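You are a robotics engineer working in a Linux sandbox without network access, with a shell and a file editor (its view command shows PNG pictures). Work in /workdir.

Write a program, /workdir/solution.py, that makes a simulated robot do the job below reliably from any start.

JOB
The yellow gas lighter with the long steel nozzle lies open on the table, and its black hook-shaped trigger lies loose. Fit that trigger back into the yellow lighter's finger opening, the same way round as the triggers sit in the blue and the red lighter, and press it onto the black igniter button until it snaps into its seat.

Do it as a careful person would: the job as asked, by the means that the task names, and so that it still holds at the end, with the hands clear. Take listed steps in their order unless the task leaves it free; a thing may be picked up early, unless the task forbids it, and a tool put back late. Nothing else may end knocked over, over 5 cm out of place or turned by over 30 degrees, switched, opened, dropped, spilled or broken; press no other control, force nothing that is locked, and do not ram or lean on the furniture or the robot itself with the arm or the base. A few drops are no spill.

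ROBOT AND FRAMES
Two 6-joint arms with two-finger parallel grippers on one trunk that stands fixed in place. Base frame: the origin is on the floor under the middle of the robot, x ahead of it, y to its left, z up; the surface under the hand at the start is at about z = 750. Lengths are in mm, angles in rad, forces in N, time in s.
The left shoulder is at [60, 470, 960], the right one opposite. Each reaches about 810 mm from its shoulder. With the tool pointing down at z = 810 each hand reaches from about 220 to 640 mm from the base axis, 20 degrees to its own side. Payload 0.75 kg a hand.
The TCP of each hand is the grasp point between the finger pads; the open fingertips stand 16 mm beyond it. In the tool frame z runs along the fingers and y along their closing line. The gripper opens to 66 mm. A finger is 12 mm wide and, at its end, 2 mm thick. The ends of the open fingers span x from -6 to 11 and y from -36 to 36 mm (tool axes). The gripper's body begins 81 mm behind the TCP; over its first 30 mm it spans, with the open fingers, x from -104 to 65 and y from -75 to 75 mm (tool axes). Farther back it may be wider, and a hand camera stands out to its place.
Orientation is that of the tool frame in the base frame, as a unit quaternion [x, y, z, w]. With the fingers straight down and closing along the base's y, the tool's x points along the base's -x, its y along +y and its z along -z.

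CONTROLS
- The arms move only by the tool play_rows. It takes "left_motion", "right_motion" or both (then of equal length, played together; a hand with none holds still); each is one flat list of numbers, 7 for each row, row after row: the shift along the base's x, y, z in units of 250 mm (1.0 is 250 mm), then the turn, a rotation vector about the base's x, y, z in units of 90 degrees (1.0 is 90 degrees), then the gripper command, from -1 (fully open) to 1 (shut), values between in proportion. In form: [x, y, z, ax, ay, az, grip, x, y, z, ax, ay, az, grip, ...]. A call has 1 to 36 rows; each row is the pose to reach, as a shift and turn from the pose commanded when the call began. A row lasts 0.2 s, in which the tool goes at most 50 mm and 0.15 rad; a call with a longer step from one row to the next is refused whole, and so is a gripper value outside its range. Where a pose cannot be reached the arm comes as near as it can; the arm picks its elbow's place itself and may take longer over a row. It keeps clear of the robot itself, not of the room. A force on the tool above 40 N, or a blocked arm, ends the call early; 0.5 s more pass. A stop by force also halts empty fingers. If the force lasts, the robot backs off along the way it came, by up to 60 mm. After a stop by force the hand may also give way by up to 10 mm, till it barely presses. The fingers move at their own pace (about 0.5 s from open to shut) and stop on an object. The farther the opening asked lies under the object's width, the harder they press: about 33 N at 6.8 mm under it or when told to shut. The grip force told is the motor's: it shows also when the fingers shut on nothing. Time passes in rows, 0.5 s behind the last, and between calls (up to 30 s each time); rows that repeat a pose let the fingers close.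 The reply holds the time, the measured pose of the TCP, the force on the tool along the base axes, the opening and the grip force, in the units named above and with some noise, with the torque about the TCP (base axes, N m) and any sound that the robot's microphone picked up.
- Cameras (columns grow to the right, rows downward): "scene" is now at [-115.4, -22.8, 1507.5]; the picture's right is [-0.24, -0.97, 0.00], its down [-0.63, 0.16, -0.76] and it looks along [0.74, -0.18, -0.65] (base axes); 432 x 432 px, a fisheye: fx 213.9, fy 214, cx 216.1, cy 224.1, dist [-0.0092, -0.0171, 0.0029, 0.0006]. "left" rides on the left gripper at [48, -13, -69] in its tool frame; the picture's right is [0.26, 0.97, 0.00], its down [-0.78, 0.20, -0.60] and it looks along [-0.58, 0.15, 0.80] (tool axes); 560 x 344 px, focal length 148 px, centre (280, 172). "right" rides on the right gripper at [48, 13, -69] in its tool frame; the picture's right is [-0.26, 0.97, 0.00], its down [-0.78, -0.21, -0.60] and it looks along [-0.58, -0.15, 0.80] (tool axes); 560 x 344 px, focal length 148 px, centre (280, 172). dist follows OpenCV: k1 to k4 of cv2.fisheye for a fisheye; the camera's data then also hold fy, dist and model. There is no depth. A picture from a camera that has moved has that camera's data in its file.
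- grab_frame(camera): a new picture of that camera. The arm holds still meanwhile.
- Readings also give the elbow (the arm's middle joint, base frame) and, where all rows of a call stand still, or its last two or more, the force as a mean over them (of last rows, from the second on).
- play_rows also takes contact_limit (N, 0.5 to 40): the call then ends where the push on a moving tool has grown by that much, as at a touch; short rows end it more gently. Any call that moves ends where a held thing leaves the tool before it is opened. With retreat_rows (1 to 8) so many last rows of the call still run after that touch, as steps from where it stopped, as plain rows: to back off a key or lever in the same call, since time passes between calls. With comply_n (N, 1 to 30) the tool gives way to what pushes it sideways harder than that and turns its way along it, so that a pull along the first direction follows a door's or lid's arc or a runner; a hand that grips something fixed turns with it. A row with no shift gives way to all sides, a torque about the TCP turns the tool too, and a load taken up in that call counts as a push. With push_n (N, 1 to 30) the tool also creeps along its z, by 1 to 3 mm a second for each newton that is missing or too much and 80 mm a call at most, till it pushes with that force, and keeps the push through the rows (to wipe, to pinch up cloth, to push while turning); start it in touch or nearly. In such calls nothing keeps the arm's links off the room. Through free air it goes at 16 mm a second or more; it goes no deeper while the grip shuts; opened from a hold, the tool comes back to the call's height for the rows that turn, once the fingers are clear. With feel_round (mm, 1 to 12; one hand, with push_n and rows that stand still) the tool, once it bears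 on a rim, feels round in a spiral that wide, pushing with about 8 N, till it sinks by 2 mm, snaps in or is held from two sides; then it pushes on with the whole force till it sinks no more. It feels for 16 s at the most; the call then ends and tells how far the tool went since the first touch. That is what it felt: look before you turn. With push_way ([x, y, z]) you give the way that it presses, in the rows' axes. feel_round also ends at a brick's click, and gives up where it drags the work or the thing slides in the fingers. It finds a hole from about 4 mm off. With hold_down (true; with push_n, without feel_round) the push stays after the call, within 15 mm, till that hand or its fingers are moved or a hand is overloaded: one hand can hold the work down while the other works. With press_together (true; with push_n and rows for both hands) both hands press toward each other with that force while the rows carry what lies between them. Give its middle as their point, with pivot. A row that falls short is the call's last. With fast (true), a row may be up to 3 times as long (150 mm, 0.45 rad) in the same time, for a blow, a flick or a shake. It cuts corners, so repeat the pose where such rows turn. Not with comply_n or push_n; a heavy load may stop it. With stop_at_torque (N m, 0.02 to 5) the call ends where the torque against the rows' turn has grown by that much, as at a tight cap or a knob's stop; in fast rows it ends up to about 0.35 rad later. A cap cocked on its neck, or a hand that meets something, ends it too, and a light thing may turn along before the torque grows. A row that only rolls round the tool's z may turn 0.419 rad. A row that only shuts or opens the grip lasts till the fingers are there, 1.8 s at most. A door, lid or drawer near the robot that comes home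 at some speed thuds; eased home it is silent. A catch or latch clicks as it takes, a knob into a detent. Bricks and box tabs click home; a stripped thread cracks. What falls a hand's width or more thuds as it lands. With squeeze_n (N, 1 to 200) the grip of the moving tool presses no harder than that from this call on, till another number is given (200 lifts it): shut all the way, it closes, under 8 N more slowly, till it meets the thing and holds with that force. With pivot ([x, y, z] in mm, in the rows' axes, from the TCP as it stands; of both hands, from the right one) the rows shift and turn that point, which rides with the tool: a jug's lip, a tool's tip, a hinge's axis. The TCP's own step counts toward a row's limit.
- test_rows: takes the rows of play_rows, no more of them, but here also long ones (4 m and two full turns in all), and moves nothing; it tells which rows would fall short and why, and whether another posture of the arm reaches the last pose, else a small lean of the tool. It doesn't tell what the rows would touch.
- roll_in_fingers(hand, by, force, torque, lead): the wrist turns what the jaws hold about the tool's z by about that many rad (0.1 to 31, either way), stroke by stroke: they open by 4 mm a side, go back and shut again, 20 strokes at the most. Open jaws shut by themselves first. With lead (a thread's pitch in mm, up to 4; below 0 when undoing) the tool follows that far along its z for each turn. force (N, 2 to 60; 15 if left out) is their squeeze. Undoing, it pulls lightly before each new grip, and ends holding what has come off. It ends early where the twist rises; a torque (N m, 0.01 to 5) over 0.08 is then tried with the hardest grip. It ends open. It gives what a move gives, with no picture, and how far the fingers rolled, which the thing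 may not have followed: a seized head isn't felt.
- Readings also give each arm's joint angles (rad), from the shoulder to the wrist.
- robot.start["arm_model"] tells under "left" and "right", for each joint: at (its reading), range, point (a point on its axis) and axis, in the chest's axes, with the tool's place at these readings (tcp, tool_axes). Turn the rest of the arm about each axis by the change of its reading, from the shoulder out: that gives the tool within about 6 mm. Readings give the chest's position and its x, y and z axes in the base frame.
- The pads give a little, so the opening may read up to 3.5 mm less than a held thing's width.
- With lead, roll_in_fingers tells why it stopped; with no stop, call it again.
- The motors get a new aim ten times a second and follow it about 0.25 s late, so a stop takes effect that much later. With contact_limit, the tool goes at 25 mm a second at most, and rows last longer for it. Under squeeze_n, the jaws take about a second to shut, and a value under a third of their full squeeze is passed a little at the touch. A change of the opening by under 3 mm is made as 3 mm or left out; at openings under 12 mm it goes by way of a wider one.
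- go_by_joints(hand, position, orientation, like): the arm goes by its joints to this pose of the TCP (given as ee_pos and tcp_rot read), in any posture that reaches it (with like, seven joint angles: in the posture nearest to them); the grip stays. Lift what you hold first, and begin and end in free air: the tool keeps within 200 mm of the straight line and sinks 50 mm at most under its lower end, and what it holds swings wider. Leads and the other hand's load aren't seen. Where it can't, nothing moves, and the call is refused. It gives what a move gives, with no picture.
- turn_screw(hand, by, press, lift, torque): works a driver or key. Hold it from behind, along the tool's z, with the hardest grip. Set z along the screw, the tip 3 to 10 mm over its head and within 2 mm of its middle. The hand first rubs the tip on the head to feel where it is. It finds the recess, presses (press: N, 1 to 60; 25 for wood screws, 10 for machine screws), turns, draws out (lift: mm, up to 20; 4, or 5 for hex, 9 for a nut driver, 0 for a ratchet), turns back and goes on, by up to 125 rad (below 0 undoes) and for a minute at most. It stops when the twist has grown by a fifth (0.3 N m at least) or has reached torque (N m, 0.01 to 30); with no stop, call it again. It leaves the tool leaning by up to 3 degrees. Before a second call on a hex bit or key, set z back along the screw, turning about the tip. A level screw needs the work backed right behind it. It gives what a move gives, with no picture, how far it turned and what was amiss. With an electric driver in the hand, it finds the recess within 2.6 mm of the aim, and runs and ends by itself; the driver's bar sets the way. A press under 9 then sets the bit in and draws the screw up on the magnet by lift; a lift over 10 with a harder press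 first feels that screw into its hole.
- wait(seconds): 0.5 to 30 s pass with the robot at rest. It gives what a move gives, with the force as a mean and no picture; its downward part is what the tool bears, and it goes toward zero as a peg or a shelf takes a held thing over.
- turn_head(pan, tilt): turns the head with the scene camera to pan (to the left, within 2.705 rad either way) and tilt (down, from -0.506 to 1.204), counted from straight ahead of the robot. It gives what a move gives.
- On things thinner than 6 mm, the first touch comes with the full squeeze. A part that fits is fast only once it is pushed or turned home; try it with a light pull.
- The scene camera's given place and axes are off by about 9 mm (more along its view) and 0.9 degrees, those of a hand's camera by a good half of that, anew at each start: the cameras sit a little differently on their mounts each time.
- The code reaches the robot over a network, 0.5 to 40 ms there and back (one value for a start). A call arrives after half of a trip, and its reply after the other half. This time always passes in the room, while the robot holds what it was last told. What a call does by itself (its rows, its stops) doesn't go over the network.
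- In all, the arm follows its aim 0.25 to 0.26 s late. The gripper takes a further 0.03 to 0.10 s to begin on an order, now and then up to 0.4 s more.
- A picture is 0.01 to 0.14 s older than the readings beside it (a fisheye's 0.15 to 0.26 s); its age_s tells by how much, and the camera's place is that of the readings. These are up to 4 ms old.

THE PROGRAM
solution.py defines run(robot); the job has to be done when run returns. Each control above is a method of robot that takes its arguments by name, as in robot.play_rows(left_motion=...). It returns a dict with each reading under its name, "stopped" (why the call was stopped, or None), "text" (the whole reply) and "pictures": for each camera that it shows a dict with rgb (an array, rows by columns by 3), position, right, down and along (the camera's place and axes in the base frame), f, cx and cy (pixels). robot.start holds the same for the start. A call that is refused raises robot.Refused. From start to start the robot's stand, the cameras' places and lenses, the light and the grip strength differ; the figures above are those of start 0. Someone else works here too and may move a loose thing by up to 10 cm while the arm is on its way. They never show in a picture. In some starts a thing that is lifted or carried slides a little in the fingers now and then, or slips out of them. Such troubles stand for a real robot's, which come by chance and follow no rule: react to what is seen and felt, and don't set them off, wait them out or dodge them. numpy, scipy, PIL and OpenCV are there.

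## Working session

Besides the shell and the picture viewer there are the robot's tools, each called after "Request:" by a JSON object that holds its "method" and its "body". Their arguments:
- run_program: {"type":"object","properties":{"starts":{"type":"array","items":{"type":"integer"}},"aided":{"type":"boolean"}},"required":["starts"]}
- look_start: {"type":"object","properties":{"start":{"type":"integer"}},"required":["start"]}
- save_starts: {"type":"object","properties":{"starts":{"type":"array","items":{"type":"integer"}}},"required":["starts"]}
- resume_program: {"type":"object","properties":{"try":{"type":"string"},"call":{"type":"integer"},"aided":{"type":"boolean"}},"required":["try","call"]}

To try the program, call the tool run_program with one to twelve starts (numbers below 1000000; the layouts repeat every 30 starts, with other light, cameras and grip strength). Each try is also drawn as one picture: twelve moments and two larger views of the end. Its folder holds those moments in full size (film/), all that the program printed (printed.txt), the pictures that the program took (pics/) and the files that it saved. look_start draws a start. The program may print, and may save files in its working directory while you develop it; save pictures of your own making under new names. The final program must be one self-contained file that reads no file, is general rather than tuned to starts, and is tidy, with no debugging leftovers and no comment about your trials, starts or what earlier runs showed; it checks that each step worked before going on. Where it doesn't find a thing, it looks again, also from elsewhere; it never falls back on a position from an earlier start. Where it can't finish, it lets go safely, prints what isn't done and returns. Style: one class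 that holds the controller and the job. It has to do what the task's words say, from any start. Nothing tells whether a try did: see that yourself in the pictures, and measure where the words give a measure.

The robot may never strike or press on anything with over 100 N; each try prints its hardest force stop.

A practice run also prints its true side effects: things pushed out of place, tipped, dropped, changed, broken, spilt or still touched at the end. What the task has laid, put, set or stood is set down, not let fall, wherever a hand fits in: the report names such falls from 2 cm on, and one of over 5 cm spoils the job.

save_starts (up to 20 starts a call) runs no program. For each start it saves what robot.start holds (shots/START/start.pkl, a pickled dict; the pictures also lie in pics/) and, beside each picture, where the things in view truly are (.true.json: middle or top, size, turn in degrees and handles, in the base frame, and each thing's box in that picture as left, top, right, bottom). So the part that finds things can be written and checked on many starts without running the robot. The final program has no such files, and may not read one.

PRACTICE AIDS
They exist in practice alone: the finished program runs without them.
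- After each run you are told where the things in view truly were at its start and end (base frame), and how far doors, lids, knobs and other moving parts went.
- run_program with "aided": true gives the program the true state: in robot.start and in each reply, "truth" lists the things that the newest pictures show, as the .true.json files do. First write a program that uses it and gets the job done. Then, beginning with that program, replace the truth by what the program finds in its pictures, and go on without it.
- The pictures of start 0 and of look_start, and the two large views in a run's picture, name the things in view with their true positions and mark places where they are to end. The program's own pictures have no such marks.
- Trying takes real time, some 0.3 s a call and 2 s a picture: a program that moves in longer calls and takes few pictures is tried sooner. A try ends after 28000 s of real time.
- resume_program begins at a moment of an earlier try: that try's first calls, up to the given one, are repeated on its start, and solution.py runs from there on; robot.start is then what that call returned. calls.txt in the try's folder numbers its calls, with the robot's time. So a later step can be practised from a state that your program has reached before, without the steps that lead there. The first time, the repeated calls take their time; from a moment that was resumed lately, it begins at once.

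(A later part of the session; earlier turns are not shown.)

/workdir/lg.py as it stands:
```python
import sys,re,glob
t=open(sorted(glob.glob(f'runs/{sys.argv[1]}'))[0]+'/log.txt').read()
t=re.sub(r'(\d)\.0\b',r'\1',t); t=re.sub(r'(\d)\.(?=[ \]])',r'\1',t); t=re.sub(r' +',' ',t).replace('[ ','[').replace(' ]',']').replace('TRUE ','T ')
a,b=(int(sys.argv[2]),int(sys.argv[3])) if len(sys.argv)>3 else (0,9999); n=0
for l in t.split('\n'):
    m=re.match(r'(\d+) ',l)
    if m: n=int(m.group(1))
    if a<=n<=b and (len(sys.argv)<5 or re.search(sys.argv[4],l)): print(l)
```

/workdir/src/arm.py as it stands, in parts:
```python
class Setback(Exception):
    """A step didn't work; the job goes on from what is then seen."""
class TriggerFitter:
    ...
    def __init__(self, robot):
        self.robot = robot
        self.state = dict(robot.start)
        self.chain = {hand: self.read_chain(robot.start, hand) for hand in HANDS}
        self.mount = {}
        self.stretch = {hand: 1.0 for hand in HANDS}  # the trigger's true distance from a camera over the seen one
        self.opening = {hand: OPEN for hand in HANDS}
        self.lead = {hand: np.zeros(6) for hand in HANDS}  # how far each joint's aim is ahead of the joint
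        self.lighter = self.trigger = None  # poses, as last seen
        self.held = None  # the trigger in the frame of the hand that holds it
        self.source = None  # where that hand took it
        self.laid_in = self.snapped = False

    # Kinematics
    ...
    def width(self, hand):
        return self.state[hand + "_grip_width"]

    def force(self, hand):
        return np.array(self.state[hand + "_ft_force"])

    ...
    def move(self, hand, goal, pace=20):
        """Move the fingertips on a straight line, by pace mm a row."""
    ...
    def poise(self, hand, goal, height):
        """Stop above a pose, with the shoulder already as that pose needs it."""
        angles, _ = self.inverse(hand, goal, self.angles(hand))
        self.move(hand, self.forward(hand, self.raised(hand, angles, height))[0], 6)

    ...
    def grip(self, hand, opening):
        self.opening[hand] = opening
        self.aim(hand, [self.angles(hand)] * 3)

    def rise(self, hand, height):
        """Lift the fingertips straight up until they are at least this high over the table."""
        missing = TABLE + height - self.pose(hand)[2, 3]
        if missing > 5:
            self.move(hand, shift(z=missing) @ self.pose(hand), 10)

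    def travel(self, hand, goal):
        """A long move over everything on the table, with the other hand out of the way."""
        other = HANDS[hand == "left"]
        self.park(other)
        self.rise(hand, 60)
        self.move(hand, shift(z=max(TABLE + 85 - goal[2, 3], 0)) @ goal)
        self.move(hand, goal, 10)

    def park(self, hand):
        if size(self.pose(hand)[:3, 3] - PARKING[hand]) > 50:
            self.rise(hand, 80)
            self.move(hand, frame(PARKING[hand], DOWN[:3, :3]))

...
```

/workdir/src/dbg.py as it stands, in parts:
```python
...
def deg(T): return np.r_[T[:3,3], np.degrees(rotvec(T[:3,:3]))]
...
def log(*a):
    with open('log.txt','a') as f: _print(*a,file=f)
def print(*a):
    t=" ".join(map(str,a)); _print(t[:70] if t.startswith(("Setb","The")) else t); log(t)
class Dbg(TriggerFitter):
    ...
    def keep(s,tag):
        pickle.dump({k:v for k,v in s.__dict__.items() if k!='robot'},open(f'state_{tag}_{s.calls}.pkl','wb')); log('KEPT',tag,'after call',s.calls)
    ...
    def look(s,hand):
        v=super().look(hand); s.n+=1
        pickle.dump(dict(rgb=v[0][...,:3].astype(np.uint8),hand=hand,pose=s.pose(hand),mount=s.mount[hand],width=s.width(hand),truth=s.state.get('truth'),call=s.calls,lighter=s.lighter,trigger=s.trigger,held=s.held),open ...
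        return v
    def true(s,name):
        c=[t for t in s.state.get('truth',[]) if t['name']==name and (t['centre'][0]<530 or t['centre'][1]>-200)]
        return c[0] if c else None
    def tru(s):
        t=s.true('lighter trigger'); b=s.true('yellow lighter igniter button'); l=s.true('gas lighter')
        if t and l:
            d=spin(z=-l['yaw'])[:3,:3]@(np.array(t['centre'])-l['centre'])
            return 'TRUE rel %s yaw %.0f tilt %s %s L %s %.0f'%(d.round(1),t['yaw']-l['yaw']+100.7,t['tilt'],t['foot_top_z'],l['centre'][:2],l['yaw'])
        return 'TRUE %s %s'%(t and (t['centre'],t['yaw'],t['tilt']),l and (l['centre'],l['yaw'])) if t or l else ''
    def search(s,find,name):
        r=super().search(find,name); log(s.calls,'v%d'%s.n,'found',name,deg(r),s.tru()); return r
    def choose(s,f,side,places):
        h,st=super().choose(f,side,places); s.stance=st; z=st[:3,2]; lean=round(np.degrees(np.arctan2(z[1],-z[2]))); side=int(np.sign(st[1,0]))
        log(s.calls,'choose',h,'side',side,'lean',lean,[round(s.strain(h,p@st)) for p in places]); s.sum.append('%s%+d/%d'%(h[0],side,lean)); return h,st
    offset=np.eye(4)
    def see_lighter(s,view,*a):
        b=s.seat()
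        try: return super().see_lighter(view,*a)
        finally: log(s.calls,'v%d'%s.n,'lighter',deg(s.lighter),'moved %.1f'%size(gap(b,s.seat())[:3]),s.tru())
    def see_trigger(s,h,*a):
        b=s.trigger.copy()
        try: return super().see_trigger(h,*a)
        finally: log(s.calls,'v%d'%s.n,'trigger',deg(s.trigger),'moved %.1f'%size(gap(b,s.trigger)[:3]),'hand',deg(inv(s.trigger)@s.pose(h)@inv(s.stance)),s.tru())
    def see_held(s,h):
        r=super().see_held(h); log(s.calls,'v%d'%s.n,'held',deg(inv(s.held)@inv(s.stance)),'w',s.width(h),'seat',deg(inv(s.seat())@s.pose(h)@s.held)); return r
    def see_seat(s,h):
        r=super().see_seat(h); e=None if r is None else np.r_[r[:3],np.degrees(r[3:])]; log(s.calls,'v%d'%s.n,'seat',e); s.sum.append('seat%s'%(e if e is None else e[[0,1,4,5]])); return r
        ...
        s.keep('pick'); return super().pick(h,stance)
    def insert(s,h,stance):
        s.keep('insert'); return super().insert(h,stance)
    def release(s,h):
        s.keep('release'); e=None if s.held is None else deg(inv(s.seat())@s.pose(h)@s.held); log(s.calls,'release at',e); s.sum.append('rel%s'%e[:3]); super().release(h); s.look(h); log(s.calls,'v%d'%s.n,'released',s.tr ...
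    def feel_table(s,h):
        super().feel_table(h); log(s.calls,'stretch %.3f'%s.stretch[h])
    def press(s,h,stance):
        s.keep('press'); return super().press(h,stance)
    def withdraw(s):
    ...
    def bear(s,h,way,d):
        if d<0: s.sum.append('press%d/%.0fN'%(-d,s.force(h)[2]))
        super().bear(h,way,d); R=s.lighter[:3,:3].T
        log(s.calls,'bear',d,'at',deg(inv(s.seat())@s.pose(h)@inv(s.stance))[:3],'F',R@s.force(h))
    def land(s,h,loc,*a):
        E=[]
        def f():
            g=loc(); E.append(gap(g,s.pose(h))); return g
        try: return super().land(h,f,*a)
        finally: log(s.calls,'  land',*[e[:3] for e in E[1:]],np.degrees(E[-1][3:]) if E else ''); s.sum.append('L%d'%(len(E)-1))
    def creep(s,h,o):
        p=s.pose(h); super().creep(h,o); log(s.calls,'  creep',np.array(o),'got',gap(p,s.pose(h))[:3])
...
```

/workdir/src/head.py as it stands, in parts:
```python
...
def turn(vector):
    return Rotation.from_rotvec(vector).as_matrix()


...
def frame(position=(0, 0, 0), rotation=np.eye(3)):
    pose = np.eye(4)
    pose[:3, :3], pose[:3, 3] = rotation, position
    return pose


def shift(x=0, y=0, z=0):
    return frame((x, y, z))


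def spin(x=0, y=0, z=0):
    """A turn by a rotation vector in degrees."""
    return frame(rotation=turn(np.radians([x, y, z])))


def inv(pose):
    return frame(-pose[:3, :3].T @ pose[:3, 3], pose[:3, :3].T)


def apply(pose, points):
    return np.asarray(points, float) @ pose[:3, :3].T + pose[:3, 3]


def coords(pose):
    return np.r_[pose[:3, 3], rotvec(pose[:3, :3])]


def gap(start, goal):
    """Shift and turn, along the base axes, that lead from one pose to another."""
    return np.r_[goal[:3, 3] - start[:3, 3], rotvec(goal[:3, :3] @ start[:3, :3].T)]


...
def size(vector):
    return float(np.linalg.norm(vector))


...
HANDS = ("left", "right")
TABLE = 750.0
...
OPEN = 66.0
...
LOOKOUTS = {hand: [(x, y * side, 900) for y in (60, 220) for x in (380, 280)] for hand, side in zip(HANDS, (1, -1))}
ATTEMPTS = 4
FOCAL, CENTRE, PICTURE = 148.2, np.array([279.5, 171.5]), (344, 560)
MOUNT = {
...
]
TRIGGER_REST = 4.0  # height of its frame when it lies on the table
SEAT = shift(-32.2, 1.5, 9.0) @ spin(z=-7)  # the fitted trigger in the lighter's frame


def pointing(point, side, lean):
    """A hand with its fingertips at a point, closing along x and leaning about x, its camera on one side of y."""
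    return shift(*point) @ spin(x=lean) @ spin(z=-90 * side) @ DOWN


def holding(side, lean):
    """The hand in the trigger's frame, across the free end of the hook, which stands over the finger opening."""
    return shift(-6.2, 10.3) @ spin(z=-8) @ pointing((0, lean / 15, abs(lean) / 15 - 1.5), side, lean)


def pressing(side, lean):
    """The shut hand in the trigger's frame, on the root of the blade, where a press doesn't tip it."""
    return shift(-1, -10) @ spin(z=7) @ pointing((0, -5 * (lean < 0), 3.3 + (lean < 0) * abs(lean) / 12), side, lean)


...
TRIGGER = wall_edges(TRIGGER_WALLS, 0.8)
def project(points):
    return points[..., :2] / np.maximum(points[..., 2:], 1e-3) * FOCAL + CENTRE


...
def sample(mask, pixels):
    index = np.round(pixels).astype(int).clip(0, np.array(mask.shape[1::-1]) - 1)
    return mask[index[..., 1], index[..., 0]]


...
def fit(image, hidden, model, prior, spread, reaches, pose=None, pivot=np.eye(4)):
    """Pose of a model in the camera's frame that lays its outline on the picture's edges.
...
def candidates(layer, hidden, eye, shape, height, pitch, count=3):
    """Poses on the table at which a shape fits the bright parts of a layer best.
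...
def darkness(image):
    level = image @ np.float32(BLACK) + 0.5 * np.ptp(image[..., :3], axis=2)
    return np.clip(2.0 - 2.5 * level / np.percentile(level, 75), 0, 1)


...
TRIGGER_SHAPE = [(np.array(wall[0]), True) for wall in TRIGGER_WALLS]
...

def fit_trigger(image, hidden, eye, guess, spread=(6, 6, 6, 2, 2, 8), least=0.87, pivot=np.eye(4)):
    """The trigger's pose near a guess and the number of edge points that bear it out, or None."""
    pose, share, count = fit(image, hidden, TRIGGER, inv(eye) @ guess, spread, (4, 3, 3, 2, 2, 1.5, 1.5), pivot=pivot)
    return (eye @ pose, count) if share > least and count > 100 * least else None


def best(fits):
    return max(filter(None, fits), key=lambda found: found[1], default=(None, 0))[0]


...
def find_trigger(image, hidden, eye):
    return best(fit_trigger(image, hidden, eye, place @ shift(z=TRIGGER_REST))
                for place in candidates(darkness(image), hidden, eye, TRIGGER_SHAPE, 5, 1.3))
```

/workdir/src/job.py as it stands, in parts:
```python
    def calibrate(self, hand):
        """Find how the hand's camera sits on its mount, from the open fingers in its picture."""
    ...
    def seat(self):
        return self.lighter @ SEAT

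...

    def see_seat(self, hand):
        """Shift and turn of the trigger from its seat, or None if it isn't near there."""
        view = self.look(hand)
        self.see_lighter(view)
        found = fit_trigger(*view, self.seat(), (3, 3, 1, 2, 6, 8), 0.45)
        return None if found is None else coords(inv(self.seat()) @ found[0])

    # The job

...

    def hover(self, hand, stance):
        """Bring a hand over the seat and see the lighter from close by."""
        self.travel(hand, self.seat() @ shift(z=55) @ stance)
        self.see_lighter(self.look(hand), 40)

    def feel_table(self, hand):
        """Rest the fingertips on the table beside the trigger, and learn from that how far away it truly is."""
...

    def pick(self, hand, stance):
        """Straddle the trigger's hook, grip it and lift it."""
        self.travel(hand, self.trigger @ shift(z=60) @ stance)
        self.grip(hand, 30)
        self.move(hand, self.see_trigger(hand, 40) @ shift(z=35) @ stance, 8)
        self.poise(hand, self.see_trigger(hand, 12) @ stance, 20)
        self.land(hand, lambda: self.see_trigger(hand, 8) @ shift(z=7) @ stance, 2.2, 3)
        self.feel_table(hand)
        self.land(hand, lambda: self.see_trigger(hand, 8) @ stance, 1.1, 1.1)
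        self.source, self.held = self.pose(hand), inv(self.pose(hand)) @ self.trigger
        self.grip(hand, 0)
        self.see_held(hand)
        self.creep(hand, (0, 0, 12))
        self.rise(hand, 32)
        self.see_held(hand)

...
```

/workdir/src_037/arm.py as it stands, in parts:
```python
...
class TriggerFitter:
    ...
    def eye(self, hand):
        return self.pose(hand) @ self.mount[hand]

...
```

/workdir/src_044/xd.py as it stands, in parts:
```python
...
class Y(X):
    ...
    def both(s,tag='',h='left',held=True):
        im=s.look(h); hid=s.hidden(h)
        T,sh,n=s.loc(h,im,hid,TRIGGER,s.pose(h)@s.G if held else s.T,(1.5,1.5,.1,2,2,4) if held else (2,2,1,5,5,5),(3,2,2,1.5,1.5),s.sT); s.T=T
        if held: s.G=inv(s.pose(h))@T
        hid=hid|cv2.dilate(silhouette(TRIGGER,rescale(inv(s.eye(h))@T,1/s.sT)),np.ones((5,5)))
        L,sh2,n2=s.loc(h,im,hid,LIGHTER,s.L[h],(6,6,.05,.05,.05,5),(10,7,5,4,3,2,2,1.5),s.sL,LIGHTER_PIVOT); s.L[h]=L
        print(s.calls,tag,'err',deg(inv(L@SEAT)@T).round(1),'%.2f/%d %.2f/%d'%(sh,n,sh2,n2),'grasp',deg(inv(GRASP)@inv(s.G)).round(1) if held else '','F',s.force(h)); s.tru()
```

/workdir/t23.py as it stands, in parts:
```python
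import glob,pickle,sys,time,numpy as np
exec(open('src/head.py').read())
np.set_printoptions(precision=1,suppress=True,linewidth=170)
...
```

```bash
cd /workdir; cp -r src src_047; python3 - <<'EOF'
import re
def sub(path, pairs):
    s=open(path).read()
    for a,b in pairs:
        assert s.count(a)==1,(path,a,s.count(a))
        s=s.replace(a,b)
    open(path,'w').write(s)
sub('src/head.py',[
('SEAT = shift(-32.2, 1.5, 9.0) @ spin(z=-7)','SEAT = shift(-32.1, 1.1, 9.0) @ spin(z=-5.5)'),
('''    return shift(-6.2, 10.3) @ spin(z=-8) @ pointing(''','''    return HOOK @ spin(z=-8) @ pointing('''),
('''TRIGGER_REST = 4.0  # height of its frame when it lies on the table
''','''TRIGGER_REST = 4.0  # height of its frame when it lies on the table
HOOK = shift(-6.2, 10.3)  # where it is gripped
'''),
('''    """The shut hand in the trigger's frame, on the root of the blade, where a press doesn't tip it."""
    return shift(-1, -10) @ spin(z=7) @ pointing((0, -5 * (lean < 0), 3.3 + (lean < 0) * abs(lean) / 12), side, lean)''',
'''    """The hand in the trigger's frame, on its back between stubs and blade, where a press levels it."""
    return pointing((-5.5, -6.5 + 0.4 * np.clip(lean, -10, 10), 2.8 + abs(lean) / 12), side, lean)'''),
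('''def fit_trigger(image, hidden, eye, guess, spread=(6, 6, 6, 2, 2, 8), least=0.87, pivot=np.eye(4)):
    """The trigger's pose near a guess and the number of edge points that bear it out, or None."""
    pose, share, count = fit(image, hidden, TRIGGER, inv(eye) @ guess, spread, (4, 3, 3, 2, 2, 1.5, 1.5), pivot=pivot)
    return (eye @ pose, count) if share > least and count > 100 * least else None
''','''def fit_trigger(image, hidden, eye, guess, spread=(6, 6, 6, 2, 2, 8), least=0.87, pivot=np.eye(4), reaches=(4, 3)):
    """The trigger's pose near a guess and the number of edge points that bear it out, or None."""
    pose, share, count = fit(image, hidden, TRIGGER, inv(eye) @ guess, spread, (*reaches, 3, 2, 2, 1.5, 1.5), pivot=pivot)
    return (eye @ pose, count) if share > least and count > 100 * least else None


def is_loose(image, eye, trigger):
    """Whether a trigger lies by itself, and not in the blue or the red lighter."""
    around = [(x, y, 0) for x in range(-36, 37, 4) for y in range(-24, 25, 4)]
    red, green, blue, _ = sample(image, project(apply(inv(eye) @ trigger, around))).T
    return np.mean((blue > 1.25 * green + 8) | (red > 1.8 * green + 8)) < 0.1
'''),
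('''    return best(fit_trigger(image, hidden, eye, place @ shift(z=TRIGGER_REST))
                for place in candidates(darkness(image), hidden, eye, TRIGGER_SHAPE, 5, 1.3))
''','''    fits = (fit_trigger(image, hidden, eye, place @ shift(z=TRIGGER_REST))
            for place in candidates(darkness(image), hidden, eye, TRIGGER_SHAPE, 5, 1.3))
    return best(found for found in fits if found and is_loose(image, eye, found[0]))


def find_laid_trigger(image, hidden, eye, lighter):
    """The trigger's pose where it lies in or over the lighter's finger opening, or None."""
    def over_opening(pose):
        return (np.abs((inv(lighter @ SEAT) @ pose)[:2, 3]) < (35, 22)).all()

    guesses = [lighter @ SEAT @ shift(x, y) for x, y in ((0, 0), (4, 0), (-4, 0), (0, 4), (0, -4))]
    for place in candidates(darkness(image), hidden, eye, TRIGGER_SHAPE, lighter[2, 3] - TABLE + 12, 1.3):
        x, y, *_, yaw = coords(inv(lighter) @ place)
        guesses.append(lighter @ shift(x, y, SEAT[2, 3]) @ spin(z=np.degrees(yaw)))
    fits = (fit_trigger(image, hidden, eye, guess @ shift(z=1) @ spin(y=6), (4, 4, 1.5, 6, 6, 10), 0.55, reaches=(6, 5, 4, 3))
            for guess in filter(over_opening, guesses))
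    return best(found for found in fits if found and over_opening(found[0]))


def levelled(trigger, lighter):
    """The trigger's pose, tipped about its hook until it is parallel to the lighter."""
    axis = (inv(lighter) @ trigger)[:2, 0]
    rotation = lighter[:3, :3] @ turn((0, 0, np.arctan2(axis[1], axis[0])))
    return frame((trigger @ HOOK)[:3, 3], rotation) @ inv(HOOK)
'''),
])
sub('src/arm.py',[
('''        self.laid_in = self.snapped = False
''','''        self.snapped = False
'''),
])
s=open('src/job.py').read()
a=s.index('    def see_seat(self, hand):'); b=s.index('    # The job')
s=s[:a]+'''    def see_laid(self, hand):
        """The trigger's pose if it lies on the lighter, else None."""
        view = self.look(hand)
        self.see_lighter(view, 40)
        return find_laid_trigger(*view, self.lighter)

    def is_at_seat(self, trigger, across, turned):
        miss = None if trigger is None else coords(inv(self.seat()) @ trigger)
        return miss is not None and size(miss[:2]) < across and abs(miss[5]) < turned

'''+s[b:]
a=s.index('    def hover(self, hand, stance):'); b=s.index('    def feel_table')
s=s[:a]+'''    def hover(self, hand, stance):
        """Bring a hand over the seat and see from close by how the trigger lies there, if it does."""
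        self.travel(hand, self.seat() @ shift(z=50) @ stance)
        return self.see_laid(hand)

'''+s[b:]
a=s.index('    def pick(self, hand, stance):')
s=s[:a]+'''    def straddle_on_table(self, hand, stance):
        self.travel(hand, self.trigger @ shift(z=60) @ stance)
        self.grip(hand, 30)
        self.move(hand, self.see_trigger(hand, 40) @ shift(z=35) @ stance, 8)
        self.poise(hand, self.see_trigger(hand, 12) @ stance, 20)
        self.land(hand, lambda: self.see_trigger(hand, 8) @ shift(z=7) @ stance, 2.2, 3)
        self.feel_table(hand)
        self.land(hand, lambda: self.see_trigger(hand, 8) @ stance, 1.1, 1.1)

    def straddle_on_lighter(self, hand, stance):
        def locate(height):
            found = self.see_laid(hand)
            if found is None:
                raise Setback("the trigger no longer lies on the lighter")
            self.trigger = levelled(found, self.lighter)
            return self.trigger @ shift(z=height) @ stance

        self.grip(hand, 20)
        self.move(hand, locate(30), 8)
        self.poise(hand, locate(0), 20)
        self.land(hand, lambda: locate(8), 1.5, 2.5)
        self.land(hand, lambda: locate(0), 1.3, 1.5)

    def pick(self, hand):
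        """Grip the trigger's hook, which lies between the fingers, and lift it."""
        self.source, self.held = self.pose(hand), inv(self.pose(hand)) @ self.trigger
        self.grip(hand, 0)
        self.see_held(hand)
        self.creep(hand, (0, 0, 12))
        self.rise(hand, CARRYING)
        self.see_held(hand)

    def release(self, hand):
        self.grip(hand, 17)
        self.held = None
        self.creep(hand, (0, 0, 14))

    def insert(self, hand, stance):
        """Carry the trigger over the opening, lower it into the mouth of its seat and let go."""
        def goal(seat, place):
            slant = coords(stance @ self.held)
            if size(slant[3:5]) > 0.25:
                raise Setback("the trigger has tipped in the fingers")
            level = frame(self.held[:3, 3], stance[:3, :3].T @ turn((0, 0, slant[5])))
            return seat @ shift(*place) @ inv(level)

        def locate(place, limit=12):
            return goal(self.see_lighter(self.see_held(hand), limit), place)

        def lower(place):
            for _ in range(3):
                self.creep(hand, gap(self.pose(hand), goal(self.seat(), place))[:3] * (0.5, 0.5, 1))
                if gap(goal(self.seat(), place), self.pose(hand))[2] < 1:
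                    return True
            return False

        self.move(hand, goal(self.seat(), (0, 0, CARRYING - 6)), 10)
        self.poise(hand, locate((0, 0, 5), 30), 17)
        for aside in (-0.3, -1):  # the long stub has to pass beside the igniter button
            self.land(hand, lambda: locate((0, aside, 8)), 0.9, 1.5)
            if lower((0, aside, 2)):
                break
        self.release(hand)

    def fit_in(self, laid):
        """Take the trigger from the table, or from where it lies askew on the lighter, and put it into the opening."""
        self.trigger = self.search(find_trigger, "trigger") if laid is None else levelled(laid, self.lighter)
        hand, stance = self.choose(holding, -1, [self.trigger, self.seat()])
        if self.hover(hand, stance) is None:
            self.straddle_on_table(hand, stance)
        else:
            self.straddle_on_lighter(hand, stance)
        self.pick(hand)
        self.insert(hand, stance)
        self.pressed = False

    def press(self, hand, stance):
        """Press on the trigger with the fingertips, harder and harder, until it snaps in."""
        self.grip(hand, 4)
        self.move(hand, self.seat() @ shift(z=30) @ stance, 8)
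        self.poise(hand, self.see_lighter(self.look(hand)) @ stance, 19)
        self.land(hand, lambda: self.see_lighter(self.look(hand)) @ shift(z=7.5) @ stance, 1.2, 2)
        down, depth = -self.lighter[:3, 2], 0
        self.pressed = True
        self.creep(hand, down * (apply(inv(self.seat()), (self.pose(hand) @ inv(stance))[:3, 3])[2] - 2))
        try:
            while not self.snapped and depth < 64 and self.force(hand) @ -down < 34:
                self.bear(hand, down, 4)
                depth += 4
            self.bear(hand, down, -depth)
        except Setback as error:
            print(f"Setback: {error}")
        self.creep(hand, (0, 0, 14))
        self.rise(hand, 50)
        self.grip(hand, 40)
        if not self.snapped:
            raise Setback("the trigger didn't snap in")

    def attempt(self):
        """Do what is left of the job, going by what is seen."""
        for hand in HANDS:
            if hand not in self.mount:
                self.calibrate(hand)
        self.lighter = self.search(find_lighter, "yellow lighter")
        presser = self.choose(pressing, 1, [self.seat()])
        if not self.snapped:
            laid = None if self.source is None else self.hover(*presser)
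            if self.pressed or not self.is_at_seat(laid, 2.8, 0.14):
                self.fit_in(laid)
                if not self.is_at_seat(self.hover(*presser), 2.8, 0.14):
                    raise Setback("the trigger doesn't lie on its seat")
        if not self.snapped:
            self.press(*presser)
        if not self.is_at_seat(self.hover(*presser), 2, 0.1):
            self.snapped = False
            raise Setback("the trigger isn't seen in its seat")

    def withdraw(self):
        """Put back what a hand still holds, then lift and open both."""
        for hand in HANDS:
            if self.held is not None and self.opening[hand] == 0:
                if self.width(hand) > 3:
                    self.rise(hand, CARRYING)
                    self.move(hand, shift(z=TABLE + CARRYING - self.source[2, 3]) @ self.source, 10)
                    self.poise(hand, self.source, 10)
                    self.creep(hand, gap(self.pose(hand), self.source)[:3])
                self.release(hand)
            self.rise(hand, 70)
            if self.opening[hand] != OPEN:
                self.grip(hand, OPEN)

    def stand_back(self):
        self.withdraw()
        for hand in HANDS:
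            self.park(hand)

    def succeeds(self, *steps):
        try:
            for step in steps:
                step()
        except (Setback, self.robot.Refused) as error:
            print(f"Setback: {error}")
            return False
        return True

    def run(self):
        done = any(self.succeeds(self.withdraw, self.attempt) for _ in range(ATTEMPTS))
        clear = any(self.succeeds(self.stand_back) for _ in range(3))
        print("The trigger has snapped into its seat." if done else "Not done: the trigger hasn't snapped into its seat.")
        if not clear:
            print("Not done: the hands couldn't be drawn back.")


'''
open('src/job.py','w').write(s)
sub('src/arm.py',[('''        self.snapped = False
''','''        self.pressed = self.snapped = False  # since the trigger was last put in
''')])
sub('src/head.py',[('ATTEMPTS = 4\n','CARRYING = 30.0  # height of the fingertips over the table while they hold the trigger\nATTEMPTS = 4\n')])
s=open('src/dbg.py').read()
a=s.index('    def see_seat(s,h):'); b=s.index('    def insert(s,h,stance):')
s=s[:a]+'''    def see_laid(s,h):
        r=super().see_laid(h); e=None if r is None else deg(inv(s.seat())@r); log(s.calls,'v%d'%s.n,'laid',e); s.last_laid=e; return r
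    def hover(s,h,stance):
        s.stance=stance; r=super().hover(h,stance)
        if r is not None: s.sum.append('seat%s'%s.last_laid[[0,1,4,5]])
        return r
    def straddle_on_table(s,h,stance):
        s.keep('table'); return super().straddle_on_table(h,stance)
    def straddle_on_lighter(s,h,stance):
        s.keep('repick'); s.sum.append('REPICK'); return super().straddle_on_lighter(h,stance)
'''+s[b:]
s=s.replace("    offset=np.eye(4)\n","").replace("log(s.calls,'v%d'%s.n,'released',s.tru())","log(s.calls,'v%d'%s.n,'released',s.tru()); s.sum.append('t%s'%(s.true('lighter trigger') or {}).get('tilt',''))")
s=s.replace("def press(s,h,stance):\n        s.keep('press');","def press(s,h,stance):\n        s.stance=stance; s.keep('press');")
open('src/dbg.py','w').write(s)
EOF
./mk.sh head.py arm.py job.py dbg.py r1.py
```

```text
(no output)
```

Request:
{"method": "run_program", "body": {"starts": [10,13,18,19,20,21], "aided": true}}

```text
start 10: the program ran to its end; ended at 128 s after 94 calls; force stops 1, the hardest at 43 N; side effects: none; picture: runs/056_start10/film.png
truly, at the start (base frame, mm): yellow lighter igniter button middle [327.0, 111.0, 759.0], slid to -0.0 (shut 0.0, open 4.0); lighter trigger middle [435.0, 13.0, 754.0], turned -90.0 degrees; small screwdriver middle [625.0, -7.0, 758.0], turned 51.0 degrees; lighter cover middle [575.0, -243.0, 764.0], turned 3.0 degrees; gas lighter middle [381.0, 105.0, 757.0], turned 0.0 degrees; ignition wire middle [355.0, 108.0, 761.0]; lighter trigger middle [598.0, -239.0, 759.0], turned -90.0 degrees; gas lighter middle [631.0, -240.0, 757.0], turned 3.0 degrees; lighter cover middle [585.0, -317.0, 764.0], turned -4.0 degrees; tape roll middle [622.0, 345.0, 763.0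], turned -70.0 degrees; tweezers middle [555.0, 476.0, 754.0], turned -8.0 degrees; lighter collar middle [647.0, -246.0, 759.0], turned 5.0 degrees; tweezer arm middle [550.0, 481.0, 754.0], turned to -0.0 degrees (shut 0.0, open 4.0); lighter collar middle [690.0, -16.0, 759.0], turned -174.0 degrees; gas lighter middle [642.0, -320.0, 757.0], turned -4.0 degrees; lighter cover middle [598.0, 184.0, 755.0], turned 58.0 degrees
truly, at the end (base frame, mm): yellow lighter igniter button middle [326.0, 111.0, 759.0], slid to -0.0 (shut 0.0, open 4.0); yellow lighter gas lever middle [315.0, 102.0, 761.0], slid to -0.0 (shut 0.0, open 4.0); lighter trigger middle [349.0, 106.0, 759.0], turned -108.0 degrees; ignition wire middle [353.0, 106.0, 757.0]; gas hose middle [347.0, 104.0, 756.0]; gas lighter middle [380.0, 103.0, 757.0], turned -1.0 degrees; yellow lighter flame lever middle [305.0, 89.0, 759.0], turned to 0.0 degrees (shut -14.0, open 14.0); lighter cover middle [585.0, -317.0, 764.0], turned -4.0 degrees; lighter cover middle [575.0, -243.0, 764.0], turned 3.0 degrees; gas lighter middle [642.0, -320.0, 757.0], turned -4.0 degrees; gas lighter middle [631.0, -240.0, 757.0], turned 3.0 degrees; candle snuffer middle [536.0, -517.0, 766.0], turned -78.0 degrees; tape roll middle [622.0, 345.0, 763.0], turned -70.0 degrees; lighter cover middle [598.0, 184.0, 755.0], turned 58.0 degrees; lighter collar middle [647.0, -246.0, 759.0], turned 5.0 degrees; sponge middle [630.0, -560.0, 766.0]
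truly, parts that move: yellow lighter igniter button slides from 0 (shut) to 4 (open) mm: -0 at the start, -0 to 0.1 on the way, -0 at the end; tweezer arm turns from 0 (shut) to 4 (open) degrees: -0 at the start, -0 to -0 on the way, -0 at the end; yellow lighter gas lever slides from 0 (shut) to 4 (open) mm: -0 at the start, -0 to -0 on the way, -0 at the end; yellow lighter flame lever turns from -14 (shut) to 14 (open) degrees: 0 at the start, 0 to 0 on the way, 0 at the end
Setback: the left arm was stopped in row 3 (left hand): the force on t
The trigger has snapped into its seat.
l+1/0 l-1/-5 L1 L1 L6 rel[-0.7 -0.4  1.9] t3 seat[-0.1  0.3 12.5  0.5] L2 snap@82 seat[-0.4 -0.1  0.7  1.4]

start 13: the program ran to its end; ended at 131 s after 91 calls; force stops 0; side effects: none; picture: runs/056_start13/film.png
truly, at the start (base frame, mm): yellow lighter igniter button middle [327.0, 11.0, 759.0], slid to -0.0 (shut 0.0, open 4.0); ignition wire middle [355.0, 8.0, 761.0]; gas hose middle [348.0, 5.0, 756.0]; lighter trigger middle [435.0, -87.0, 754.0], turned -90.0 degrees; gas lighter middle [381.0, 5.0, 757.0], turned 0.0 degrees; yellow lighter gas lever middle [316.0, 1.0, 761.0], slid to -0.0 (shut 0.0, open 4.0); lighter cover middle [575.0, -343.0, 764.0], turned 3.0 degrees; lighter trigger middle [598.0, -339.0, 759.0], turned -90.0 degrees; gas lighter middle [631.0, -340.0, 757.0], turned 3.0 degrees; small screwdriver middle [625.0, -107.0, 758.0], turned 51.0 degrees; lighter cover middle [598.0, 84.0, 755.0], turned 58.0 degrees; lighter cover middle [585.0, -417.0, 764.0], turned -4.0 degrees; lighter collar middle [646.0, -346.0, 759.0], turned 5.0 degrees; gas lighter middle [641.0, -420.0, 757.0], turned -4.0 degrees; tape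 roll middle [622.0, 245.0, 763.0], turned -70.0 degrees; lighter collar middle [690.0, -116.0, 759.0], turned -174.0 degrees
truly, at the end (base frame, mm): yellow lighter igniter button middle [324.0, 9.0, 759.0], slid to -0.0 (shut 0.0, open 4.0); tweezers middle [555.0, 376.0, 754.0], turned -8.0 degrees; lighter cover middle [575.0, -343.0, 764.0], turned 3.0 degrees; pliers middle [548.0, 462.0, 758.0], turned -22.0 degrees; lighter cover middle [585.0, -417.0, 764.0], turned -4.0 degrees; gas lighter middle [631.0, -340.0, 757.0], turned 3.0 degrees; lighter trigger middle [598.0, -339.0, 759.0], turned -90.0 degrees; yellow lighter flame lever middle [303.0, -14.0, 759.0], turned to 0.0 degrees (shut -14.0, open 14.0); gas lighter middle [641.0, -420.0, 757.0], turned -4.0 degrees; lighter trigger middle [608.0, -415.0, 759.0], turned -90.0 degrees; yellow lighter gas lever middle [313.0, -1.0, 761.0], slid to -0.0 (shut 0.0, open 4.0); lighter trigger middle [346.0, 4.0, 759.0], turned -107.0 degrees; ignition wire middle [351.0, 5.0, 757.0]; gas hose middle [344.0, 2.0, 756.0]; gas lighter middle [378.0, 2.0, 757.0], turned -1.0 degrees; tape roll middle [622.0, 245.0, 763.0], turned -70.0 degrees
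truly, parts that move: yellow lighter igniter button slides from 0 (shut) to 4 (open) mm: -0 at the start, -0 to 0.1 on the way, -0 at the end; yellow lighter gas lever slides from 0 (shut) to 4 (open) mm: -0 at the start, -0 to -0 on the way, -0 at the end; yellow lighter flame lever turns from -14 (shut) to 14 (open) degrees: 0 at the start, 0 to 0 on the way, 0 at the end
The trigger has snapped into its seat.
r+1/0 r-1/5 L2 L1 L3 rel[ 0.1 -1.   1.7] t5 seat[ 0.   0.1  6.9 -2. ] L3 snap@78 press36/20N seat[-0.1  0.7  3.6  0.7]

start 18: the program ran to its end; ended at 106 s after 78 calls; force stops 1, the hardest at 40 N; side effects: none; picture: runs/056_start18/film.png
truly, at the start (base frame, mm): ignition wire middle [355.0, 108.0, 761.0]; gas lighter middle [381.0, 105.0, 757.0], turned 0.0 degrees; yellow lighter gas lever middle [316.0, 101.0, 761.0], slid to -0.0 (shut 0.0, open 4.0); yellow lighter flame lever middle [307.0, 88.0, 759.0], turned to 0.0 degrees (shut -14.0, open 14.0); lighter trigger middle [435.0, 13.0, 754.0], turned -90.0 degrees; lighter cover middle [598.0, 185.0, 755.0], turned 58.0 degrees; tape roll middle [622.0, 345.0, 763.0], turned -70.0 degrees; lace mat middle [650.0, 100.0, 750.0], its own corners [[526.0, 273.0, 750.0], [526.0, -73.0, 750.0], [774.0, -73.0, 750.0], [774.0, 273.0, 750.0]], 100% lying open; lighter cover middle [575.0, -243.0, 764.0], turned 3.0 degrees; small screwdriver middle [625.0, -7.0, 758.0], turned 51.0 degrees; tweezers middle [555.0, 476.0, 754.0], turned -8.0 degrees; tweezer arm middle [550.0, 481.0, 754.0], turned to -0.0 degrees (shut 0.0, open 4.0); gas lighter middle [631.0, -240.0, 757.0], turned 3.0 degrees; lighter trigger middle [598.0, -239.0, 759.0], turned -90.0 degrees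; lighter cover middle [585.0, -316.0, 764.0], turned -4.0 degrees; gas lighter middle [642.0, -320.0, 757.0], turned -4.0 degrees
truly, at the end (base frame, mm): yellow lighter igniter button middle [327.0, 112.0, 759.0], slid to -0.0 (shut 0.0, open 4.0); yellow lighter gas lever middle [315.0, 102.0, 761.0], slid to -0.0 (shut 0.0, open 4.0); lighter trigger middle [349.0, 106.0, 759.0], turned -109.0 degrees; ignition wire middle [354.0, 107.0, 757.0]; gas hose middle [347.0, 104.0, 756.0]; gas lighter middle [381.0, 104.0, 757.0], turned -1.0 degrees; yellow lighter flame lever middle [306.0, 89.0, 759.0], turned to 0.0 degrees (shut -14.0, open 14.0); lighter cover middle [585.0, -316.0, 764.0], turned -4.0 degrees; lighter cover middle [575.0, -243.0, 764.0], turned 3.0 degrees; gas lighter middle [642.0, -320.0, 757.0], turned -4.0 degrees; gas lighter middle [631.0, -240.0, 757.0], turned 3.0 degrees; candle snuffer middle [536.0, -516.0, 766.0], turned -78.0 degrees; tape roll middle [622.0, 345.0, 763.0], turned -70.0 degrees; lighter cover middle [598.0, 185.0, 755.0], turned 58.0 degrees
truly, parts that move: yellow lighter gas lever slides from 0 (shut) to 4 (open) mm: -0 at the start, -0 to -0 on the way, -0 at the end; yellow lighter flame lever turns from -14 (shut) to 14 (open) degrees: 0 at the start, 0 to 0 on the way, 0 at the end; tweezer arm turns from 0 (shut) to 4 (open) degrees: -0 at the start, -0 to -0 on the way, -0 at the end; yellow lighter igniter button slides from 0 (shut) to 4 (open) mm: -0 at the start, -0 to 0.2 on the way, -0 at the end
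Setback: the left arm was stopped in row 3 (left hand): the force on t
The trigger has snapped into its seat.
l+1/0 l-1/-5 L1 L1 L4 rel[-0.5 -0.3  2.4] t6 seat[-0.2 -0.1  4.4 -1. ] L1 snap@67 seat[-0.1  0.2  1.2 -0.6]

start 19: the program ran to its end; ended at 121 s after 81 calls; force stops 1, the hardest at 40 N; side effects: none; picture: runs/056_start19/film.png
truly, at the start (base frame, mm): yellow lighter igniter button middle [327.0, 61.0, 759.0], slid to -0.0 (shut 0.0, open 4.0); ignition wire middle [355.0, 58.0, 761.0]; gas hose middle [348.0, 55.0, 756.0]; gas lighter middle [381.0, 55.0, 757.0], turned 0.0 degrees; yellow lighter gas lever middle [316.0, 51.0, 761.0], slid to -0.0 (shut 0.0, open 4.0); yellow lighter flame lever middle [307.0, 38.0, 759.0], turned to 0.0 degrees (shut -14.0, open 14.0); lighter trigger middle [435.0, -37.0, 754.0], turned -90.0 degrees; lighter cover middle [575.0, -293.0, 764.0], turned 3.0 degrees; lighter cover middle [598.0, 134.0, 755.0], turned 58.0 degrees; gas lighter middle [631.0, -290.0, 757.0], turned 3.0 degrees; lighter trigger middle [598.0, -289.0, 759.0], turned -90.0 degrees; small screwdriver middle [625.0, -57.0, 758.0], turned 51.0 degrees; lighter cover middle [585.0, -367.0, 764.0], turned -4.0 degrees; tape roll middle [622.0, 295.0, 763.0], turned -70.0 degrees; lighter collar middle [647.0, -296.0, 759.0], turned 5.0 degrees; gas lighter middle [641.0, -370.0, 757.0], turned -4.0 degrees
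truly, at the end (base frame, mm): yellow lighter igniter button middle [327.0, 61.0, 759.0], slid to -0.0 (shut 0.0, open 4.0); lighter cover middle [575.0, -293.0, 764.0], turned 3.0 degrees; yellow lighter gas lever middle [316.0, 51.0, 761.0], slid to -0.0 (shut 0.0, open 4.0); lighter cover middle [585.0, -367.0, 764.0], turned -4.0 degrees; lighter trigger middle [350.0, 56.0, 759.0], turned -107.0 degrees; ignition wire middle [354.0, 57.0, 757.0]; gas hose middle [348.0, 54.0, 756.0]; gas lighter middle [381.0, 55.0, 757.0], turned 0.0 degrees; yellow lighter flame lever middle [307.0, 38.0, 759.0], turned to 0.0 degrees (shut -14.0, open 14.0); gas lighter middle [631.0, -290.0, 757.0], turned 3.0 degrees; gas lighter middle [641.0, -370.0, 757.0], turned -4.0 degrees; tape roll middle [622.0, 295.0, 763.0], turned -70.0 degrees; candle snuffer middle [536.0, -567.0, 766.0], turned -78.0 degrees; lighter cover middle [598.0, 134.0, 755.0], turned 58.0 degrees; small screwdriver middle [625.0, -57.0, 758.0], turned 51.0 degrees; tape tile middle [685.0, 375.0, 751.0], turned -82.0 degrees
truly, parts that move: yellow lighter igniter button slides from 0 (shut) to 4 (open) mm: -0 at the start, -0 to 0.1 on the way, -0 at the end; yellow lighter gas lever slides from 0 (shut) to 4 (open) mm: -0 at the start, -0 to -0 on the way, -0 at the end; yellow lighter flame lever turns from -14 (shut) to 14 (open) degrees: 0 at the start, 0 to 0 on the way, 0 at the end
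Setback: the left arm was stopped in row 3 (left hand): the force on t
The trigger has snapped into its seat.
l+1/0 r-1/15 L2 L1 L3 rel[ 0.2 -0.4  2.3] t6 seat[-0.4  0.1  8.9 -0.7] L1 snap@68 seat[-0.2  0.2  0.9  0.8]

start 20: the program ran to its end; ended at 110 s after 77 calls; force stops 0; side effects: none; picture: runs/056_start20/film.png
truly, at the start (base frame, mm): yellow lighter igniter button middle [327.0, 11.0, 759.0], slid to -0.0 (shut 0.0, open 4.0); ignition wire middle [355.0, 8.0, 761.0]; yellow lighter gas lever middle [316.0, 1.0, 761.0], slid to -0.0 (shut 0.0, open 4.0); gas hose middle [348.0, 5.0, 756.0]; gas lighter middle [381.0, 5.0, 757.0], turned 0.0 degrees; yellow lighter flame lever middle [307.0, -12.0, 759.0], turned to 0.0 degrees (shut -14.0, open 14.0); lighter trigger middle [435.0, -87.0, 754.0], turned -90.0 degrees; lighter cover middle [575.0, -343.0, 764.0], turned 3.0 degrees; gas lighter middle [631.0, -340.0, 757.0], turned 3.0 degrees; lighter trigger middle [598.0, -339.0, 759.0], turned -90.0 degrees; small screwdriver middle [625.0, -107.0, 758.0], turned 51.0 degrees; lighter cover middle [598.0, 85.0, 755.0], turned 58.0 degrees; lighter cover middle [585.0, -416.0, 764.0], turned -4.0 degrees; gas lighter middle [642.0, -420.0, 757.0], turned -4.0 degrees; lighter trigger middle [608.0, -415.0, 759.0], turned -90.0 degrees; lighter collar middle [647.0, -346.0, 759.0], turned 6.0 degrees
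truly, at the end (base frame, mm): yellow lighter igniter button middle [326.0, 9.0, 759.0], slid to -0.0 (shut 0.0, open 4.0); lighter cover middle [575.0, -343.0, 764.0], turned 3.0 degrees; pliers middle [548.0, 463.0, 758.0], turned -22.0 degrees; lighter cover middle [585.0, -416.0, 764.0], turned -4.0 degrees; gas lighter middle [631.0, -340.0, 757.0], turned 3.0 degrees; gas lighter middle [642.0, -420.0, 757.0], turned -4.0 degrees; yellow lighter flame lever middle [306.0, -14.0, 759.0], turned to 0.0 degrees (shut -14.0, open 14.0); yellow lighter gas lever middle [315.0, -1.0, 761.0], slid to -0.0 (shut 0.0, open 4.0); gas lighter middle [380.0, 2.0, 757.0], turned 0.0 degrees; lighter trigger middle [349.0, 4.0, 759.0], turned -107.0 degrees; ignition wire middle [353.0, 4.0, 757.0]; gas hose middle [347.0, 2.0, 756.0]; tape roll middle [622.0, 245.0, 763.0], turned -70.0 degrees; lighter collar middle [647.0, -346.0, 759.0], turned 6.0 degrees; small screwdriver middle [625.0, -107.0, 758.0], turned 51.0 degrees; candle snuffer middle [536.0, -616.0, 766.0], turned -78.0 degrees
truly, parts that move: yellow lighter igniter button slides from 0 (shut) to 4 (open) mm: -0 at the start, -0 to 0.1 on the way, -0 at the end; yellow lighter gas lever slides from 0 (shut) to 4 (open) mm: -0 at the start, -0 to -0 on the way, -0 at the end; yellow lighter flame lever turns from -14 (shut) to 14 (open) degrees: 0 at the start, 0 to 0 on the way, 0 at the end; tweezer arm turns from 0 (shut) to 4 (open) degrees: -0 at the start, -0 to -0 on the way, -0 at the end
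The trigger has snapped into its seat.
r+1/0 r-1/5 L1 L1 L2 rel[-0.4 -0.9  2.1] t6 seat[ 0.1 -0.1  6.  -1.7] L2 snap@65 press32/17N seat[-0.1  0.5  3.7  0.4]

start 21: the program ran to its end; ended at 112 s after 81 calls; force stops 0; side effects: none; picture: runs/056_start21/film.png
truly, at the start (base frame, mm): ignition wire middle [355.0, 108.0, 761.0]; gas lighter middle [381.0, 105.0, 757.0], turned 0.0 degrees; lighter cover middle [598.0, 185.0, 755.0], turned 58.0 degrees; lighter trigger middle [435.0, 13.0, 754.0], turned -90.0 degrees; tape roll middle [622.0, 345.0, 763.0], turned -70.0 degrees; lace mat middle [650.0, 100.0, 750.0], its own corners [[526.0, 273.0, 750.0], [526.0, -73.0, 750.0], [774.0, -73.0, 750.0], [774.0, 273.0, 750.0]], 100% lying open; tweezers middle [555.0, 476.0, 754.0], turned -8.0 degrees; tweezer arm middle [550.0, 481.0, 754.0], turned to -0.0 degrees (shut 0.0, open 4.0); small screwdriver middle [625.0, -7.0, 758.0], turned 51.0 degrees; tape tile middle [685.0, 425.0, 751.0], turned -82.0 degrees; pliers middle [548.0, 563.0, 758.0], turned -22.0 degrees; lighter collar middle [690.0, -16.0, 759.0], turned -174.0 degrees; lighter cover middle [575.0, -243.0, 764.0], turned 3.0 degrees
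truly, at the end (base frame, mm): yellow lighter igniter button middle [326.0, 113.0, 759.0], slid to -0.0 (shut 0.0, open 4.0); yellow lighter gas lever middle [315.0, 103.0, 761.0], slid to -0.0 (shut 0.0, open 4.0); lighter trigger middle [349.0, 107.0, 759.0], turned -108.0 degrees; ignition wire middle [353.0, 108.0, 757.0]; gas hose middle [346.0, 105.0, 756.0]; gas lighter middle [380.0, 106.0, 757.0], turned 0.0 degrees; yellow lighter flame lever middle [305.0, 89.0, 759.0], turned to 0.0 degrees (shut -14.0, open 14.0); lighter cover middle [585.0, -316.0, 764.0], turned -4.0 degrees; lighter cover middle [575.0, -243.0, 764.0], turned 3.0 degrees; gas lighter middle [642.0, -320.0, 757.0], turned -4.0 degrees; gas lighter middle [631.0, -240.0, 757.0], turned 3.0 degrees; candle snuffer middle [536.0, -516.0, 766.0], turned -78.0 degrees; tape roll middle [622.0, 345.0, 763.0], turned -70.0 degrees; lighter cover middle [598.0, 185.0, 755.0], turned 58.0 degrees; lighter collar middle [647.0, -246.0, 759.0], turned 6.0 degrees
truly, parts that move: tweezer arm turns from 0 (shut) to 4 (open) degrees: -0 at the start, -0 to -0 on the way, -0 at the end; yellow lighter igniter button slides from 0 (shut) to 4 (open) mm: -0 at the start, -0 to 0.1 on the way, -0 at the end; yellow lighter gas lever slides from 0 (shut) to 4 (open) mm: -0 at the start, -0 to -0 on the way, -0 at the end; yellow lighter flame lever turns from -14 (shut) to 14 (open) degrees: 0 at the start, 0 to 0 on the way, 0 at the end
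The trigger has snapped into its seat.
l+1/0 l-1/0 L1 L1 L3 rel[0.8 0.1 2. ] t4 seat[ 0.   0.3  6.  -1.6] L2 snap@68 press28/22N seat[-0.   0.5  2.6 -1.1]
```

```bash
cd /workdir; for s in 10 18 19; do echo == $s; python3 lg.py 056_start$s 0 999 'bear|HEARD|released' | cut -c1-170; done; python3 lg.py 056_start10 58 72 | cut -c1-150
```

```text
== 10
57 v25 released T rel [-31 1.5 4] yaw -9 tilt 3 [755, 766] L [381, 103] -1
73 bear 4 at [-0.6 0.6 1.5] F [-2.6 0.2 5.4]
74 bear 4 at [-0.8 0.7 1.3] F [7.8 -10.7 7.5]
75 bear 4 at [-0.8 0.7 1.2] F [10 -11.2 12.1]
76 bear 4 at [-0.9 0.5 1.3] F [5.8 -7.6 13.9]
77 bear 4 at [-1.2 0.6 0.8] F [9 -11.1 17.3]
78 bear 4 at [-1.3 0.8 0.7] F [4.6 -7.5 18.3]
79 bear 4 at [-1.5 0.9 0.5] F [9.9 -12.2 21.6]
80 bear 4 at [-1.5 0.9 0.4] F [10.4 -15.6 23.8]
81 bear 4 at [-1.6 0.8 0.2] F [15.1 -19.1 26.3]
 call 82 HEARD snap STOPPED stopped in row 3 (left hand): the force on the tool passed its limit at 43 N (the readings are from after the stop); the commanded pose is now
== 18
45 v19 released T rel [-32 1.4 3] yaw -8 tilt 6 [754, 767] L [382, 103] -1
59 bear 4 at [-0.3 -0.4 0.6] F [7.8 -9.6 2.4]
60 bear 4 at [-0.3 -0.5 0.4] F [10.7 -13.3 5.4]
61 bear 4 at [-0.5 -0.4 0.4] F [9.2 -11.9 7.3]
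62 bear 4 at [-1.2 0.5 0.6] F [0.7 -0.5 10.8]
63 bear 4 at [-1 0.5 0.4] F [12.1 -12.4 14.8]
64 bear 4 at [-1.2 0.4 0.2] F [6.2 -7.2 16.9]
65 bear 4 at [-1.4 0.5 0.1] F [8.3 -10.2 18.7]
66 bear 4 at [-1.7 0.6 -0.4] F [12.9 -16.1 22]
 call 67 HEARD snap STOPPED stopped in row 3 (left hand): the force on the tool passed its limit at 40 N (the readings are from after the stop); the commanded pose is now
== 19
45 v19 released T rel [-31 1 3] yaw -7 tilt 6 [753, 766] L [381, 55] 0
61 bear 4 at [-0.1 1.3 2.3] F [1.6 -4.5 2.2]
62 bear 4 at [-0.4 1.7 1.3] F [1.1 -1.3 4.1]
63 bear 4 at [-0.4 1.7 0.9] F [8.6 -12.5 8.4]
64 bear 4 at [-0.6 1.8 0.8] F [7.7 -10.7 9.8]
65 bear 4 at [-0.7 1.8 0.4] F [7.4 -10.7 12.1]
66 bear 4 at [-0.8 1.9 0.1] F [6.7 -9.4 14.8]
67 bear 4 at [-0.8 2 0.2] F [3.1 -3.2 15.6]
 call 68 HEARD snap STOPPED stopped in row 3 (left hand): the force on the tool passed its limit at 40 N (the readings are from after the stop); the commanded pose is now
62 v26 lighter [381.7 93.8 751.6 -3.7 -2.2 -3.4] moved 2.7 T rel [-31 1.5 4] yaw -9 tilt 3 [755, 766] L [381, 103] -1
62 v26 laid [-0.1 0.3 -0.8 19.2 12.5 0.5]
KEPT press after call 62
65 v27 lighter [382.5 94.2 752.2 -2.8 -2.4 -3.3] moved 1 T rel [-31 1.5 4] yaw -9 tilt 3 [755, 766] L [381, 103] -1
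67 v28 lighter [381.1 94 751.2 -3.3 -2.4 -3.2] moved 1.7 T rel [-31 1.5 4] yaw -9 tilt 3 [755, 766] L [381, 103] -1
69 v29 lighter [381 94.1 751.1 -3.1 -2.4 -3.3] moved 0.2 T rel [-31 1.5 4] yaw -9 tilt 3 [755, 766] L [381, 103] -1
71 v30 lighter [381 94.1 751.2 -2.9 -2.4 -3.3] moved 0.2 T rel [-31 1.5 4] yaw -9 tilt 3 [755, 766] L [381, 103] -1
71 land [1.7 -1.9 1.8] [-0.1 0.7 -0.3] [1.9 1.4 -0.1]
72 creep [0.2 -0.3 -5.2] got [0.1 -0.4 -5.4]
```

```bash
cd /workdir; python3 - <<'EOF'
def sub(path, pairs):
    s=open(path).read()
    for a,b in pairs:
        assert s.count(a)==1,(path,a,s.count(a))
        s=s.replace(a,b)
    open(path,'w').write(s)
sub('src/head.py',[('pointing((-5.5, -6.5 + 0.4','pointing((-3.5, -7.5 + 0.4'),('(4, 4, 1.5, 6, 6, 10)','(4, 4, 1.5, 2.5, 5, 10)')])
sub('src/dbg.py',[('''        s.keep('insert'); return super().insert(h,stance)''','''        s.keep('insert'); s.offset=s.offsets.pop(0) if s.offsets else np.eye(4)
        try: return super().insert(h,stance)
        finally: s.offset=np.eye(4)
    offset=np.eye(4); offsets=[]
    def seat(s): return super().seat()@s.offset'''),
("s.sum.append('t%s'%(s.true('lighter trigger') or {}).get('tilt',''))","s.sum.append(' '.join(s.tru()[9:].split()).split(' [7')[0])")])
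EOF
cat > src/r2.py <<'EOF'
def run(robot):
    c=Dbg(robot); rng=np.random.default_rng(int(robot.start['left_ee_pos'][0]*10+robot.start['right_ee_pos'][0]*1000))
    a=rng.uniform(0,6.28); r=rng.uniform(3,8)
    c.offsets=[shift(r*np.cos(a),r*np.sin(a),10)@spin(z=rng.uniform(-15,15))]
    try: c.run()
    except Exception: print(traceback.format_exc())
    print(*c.sum)
EOF
./mk.sh head.py arm.py job.py dbg.py r2.py
```

```text
(no output)
```

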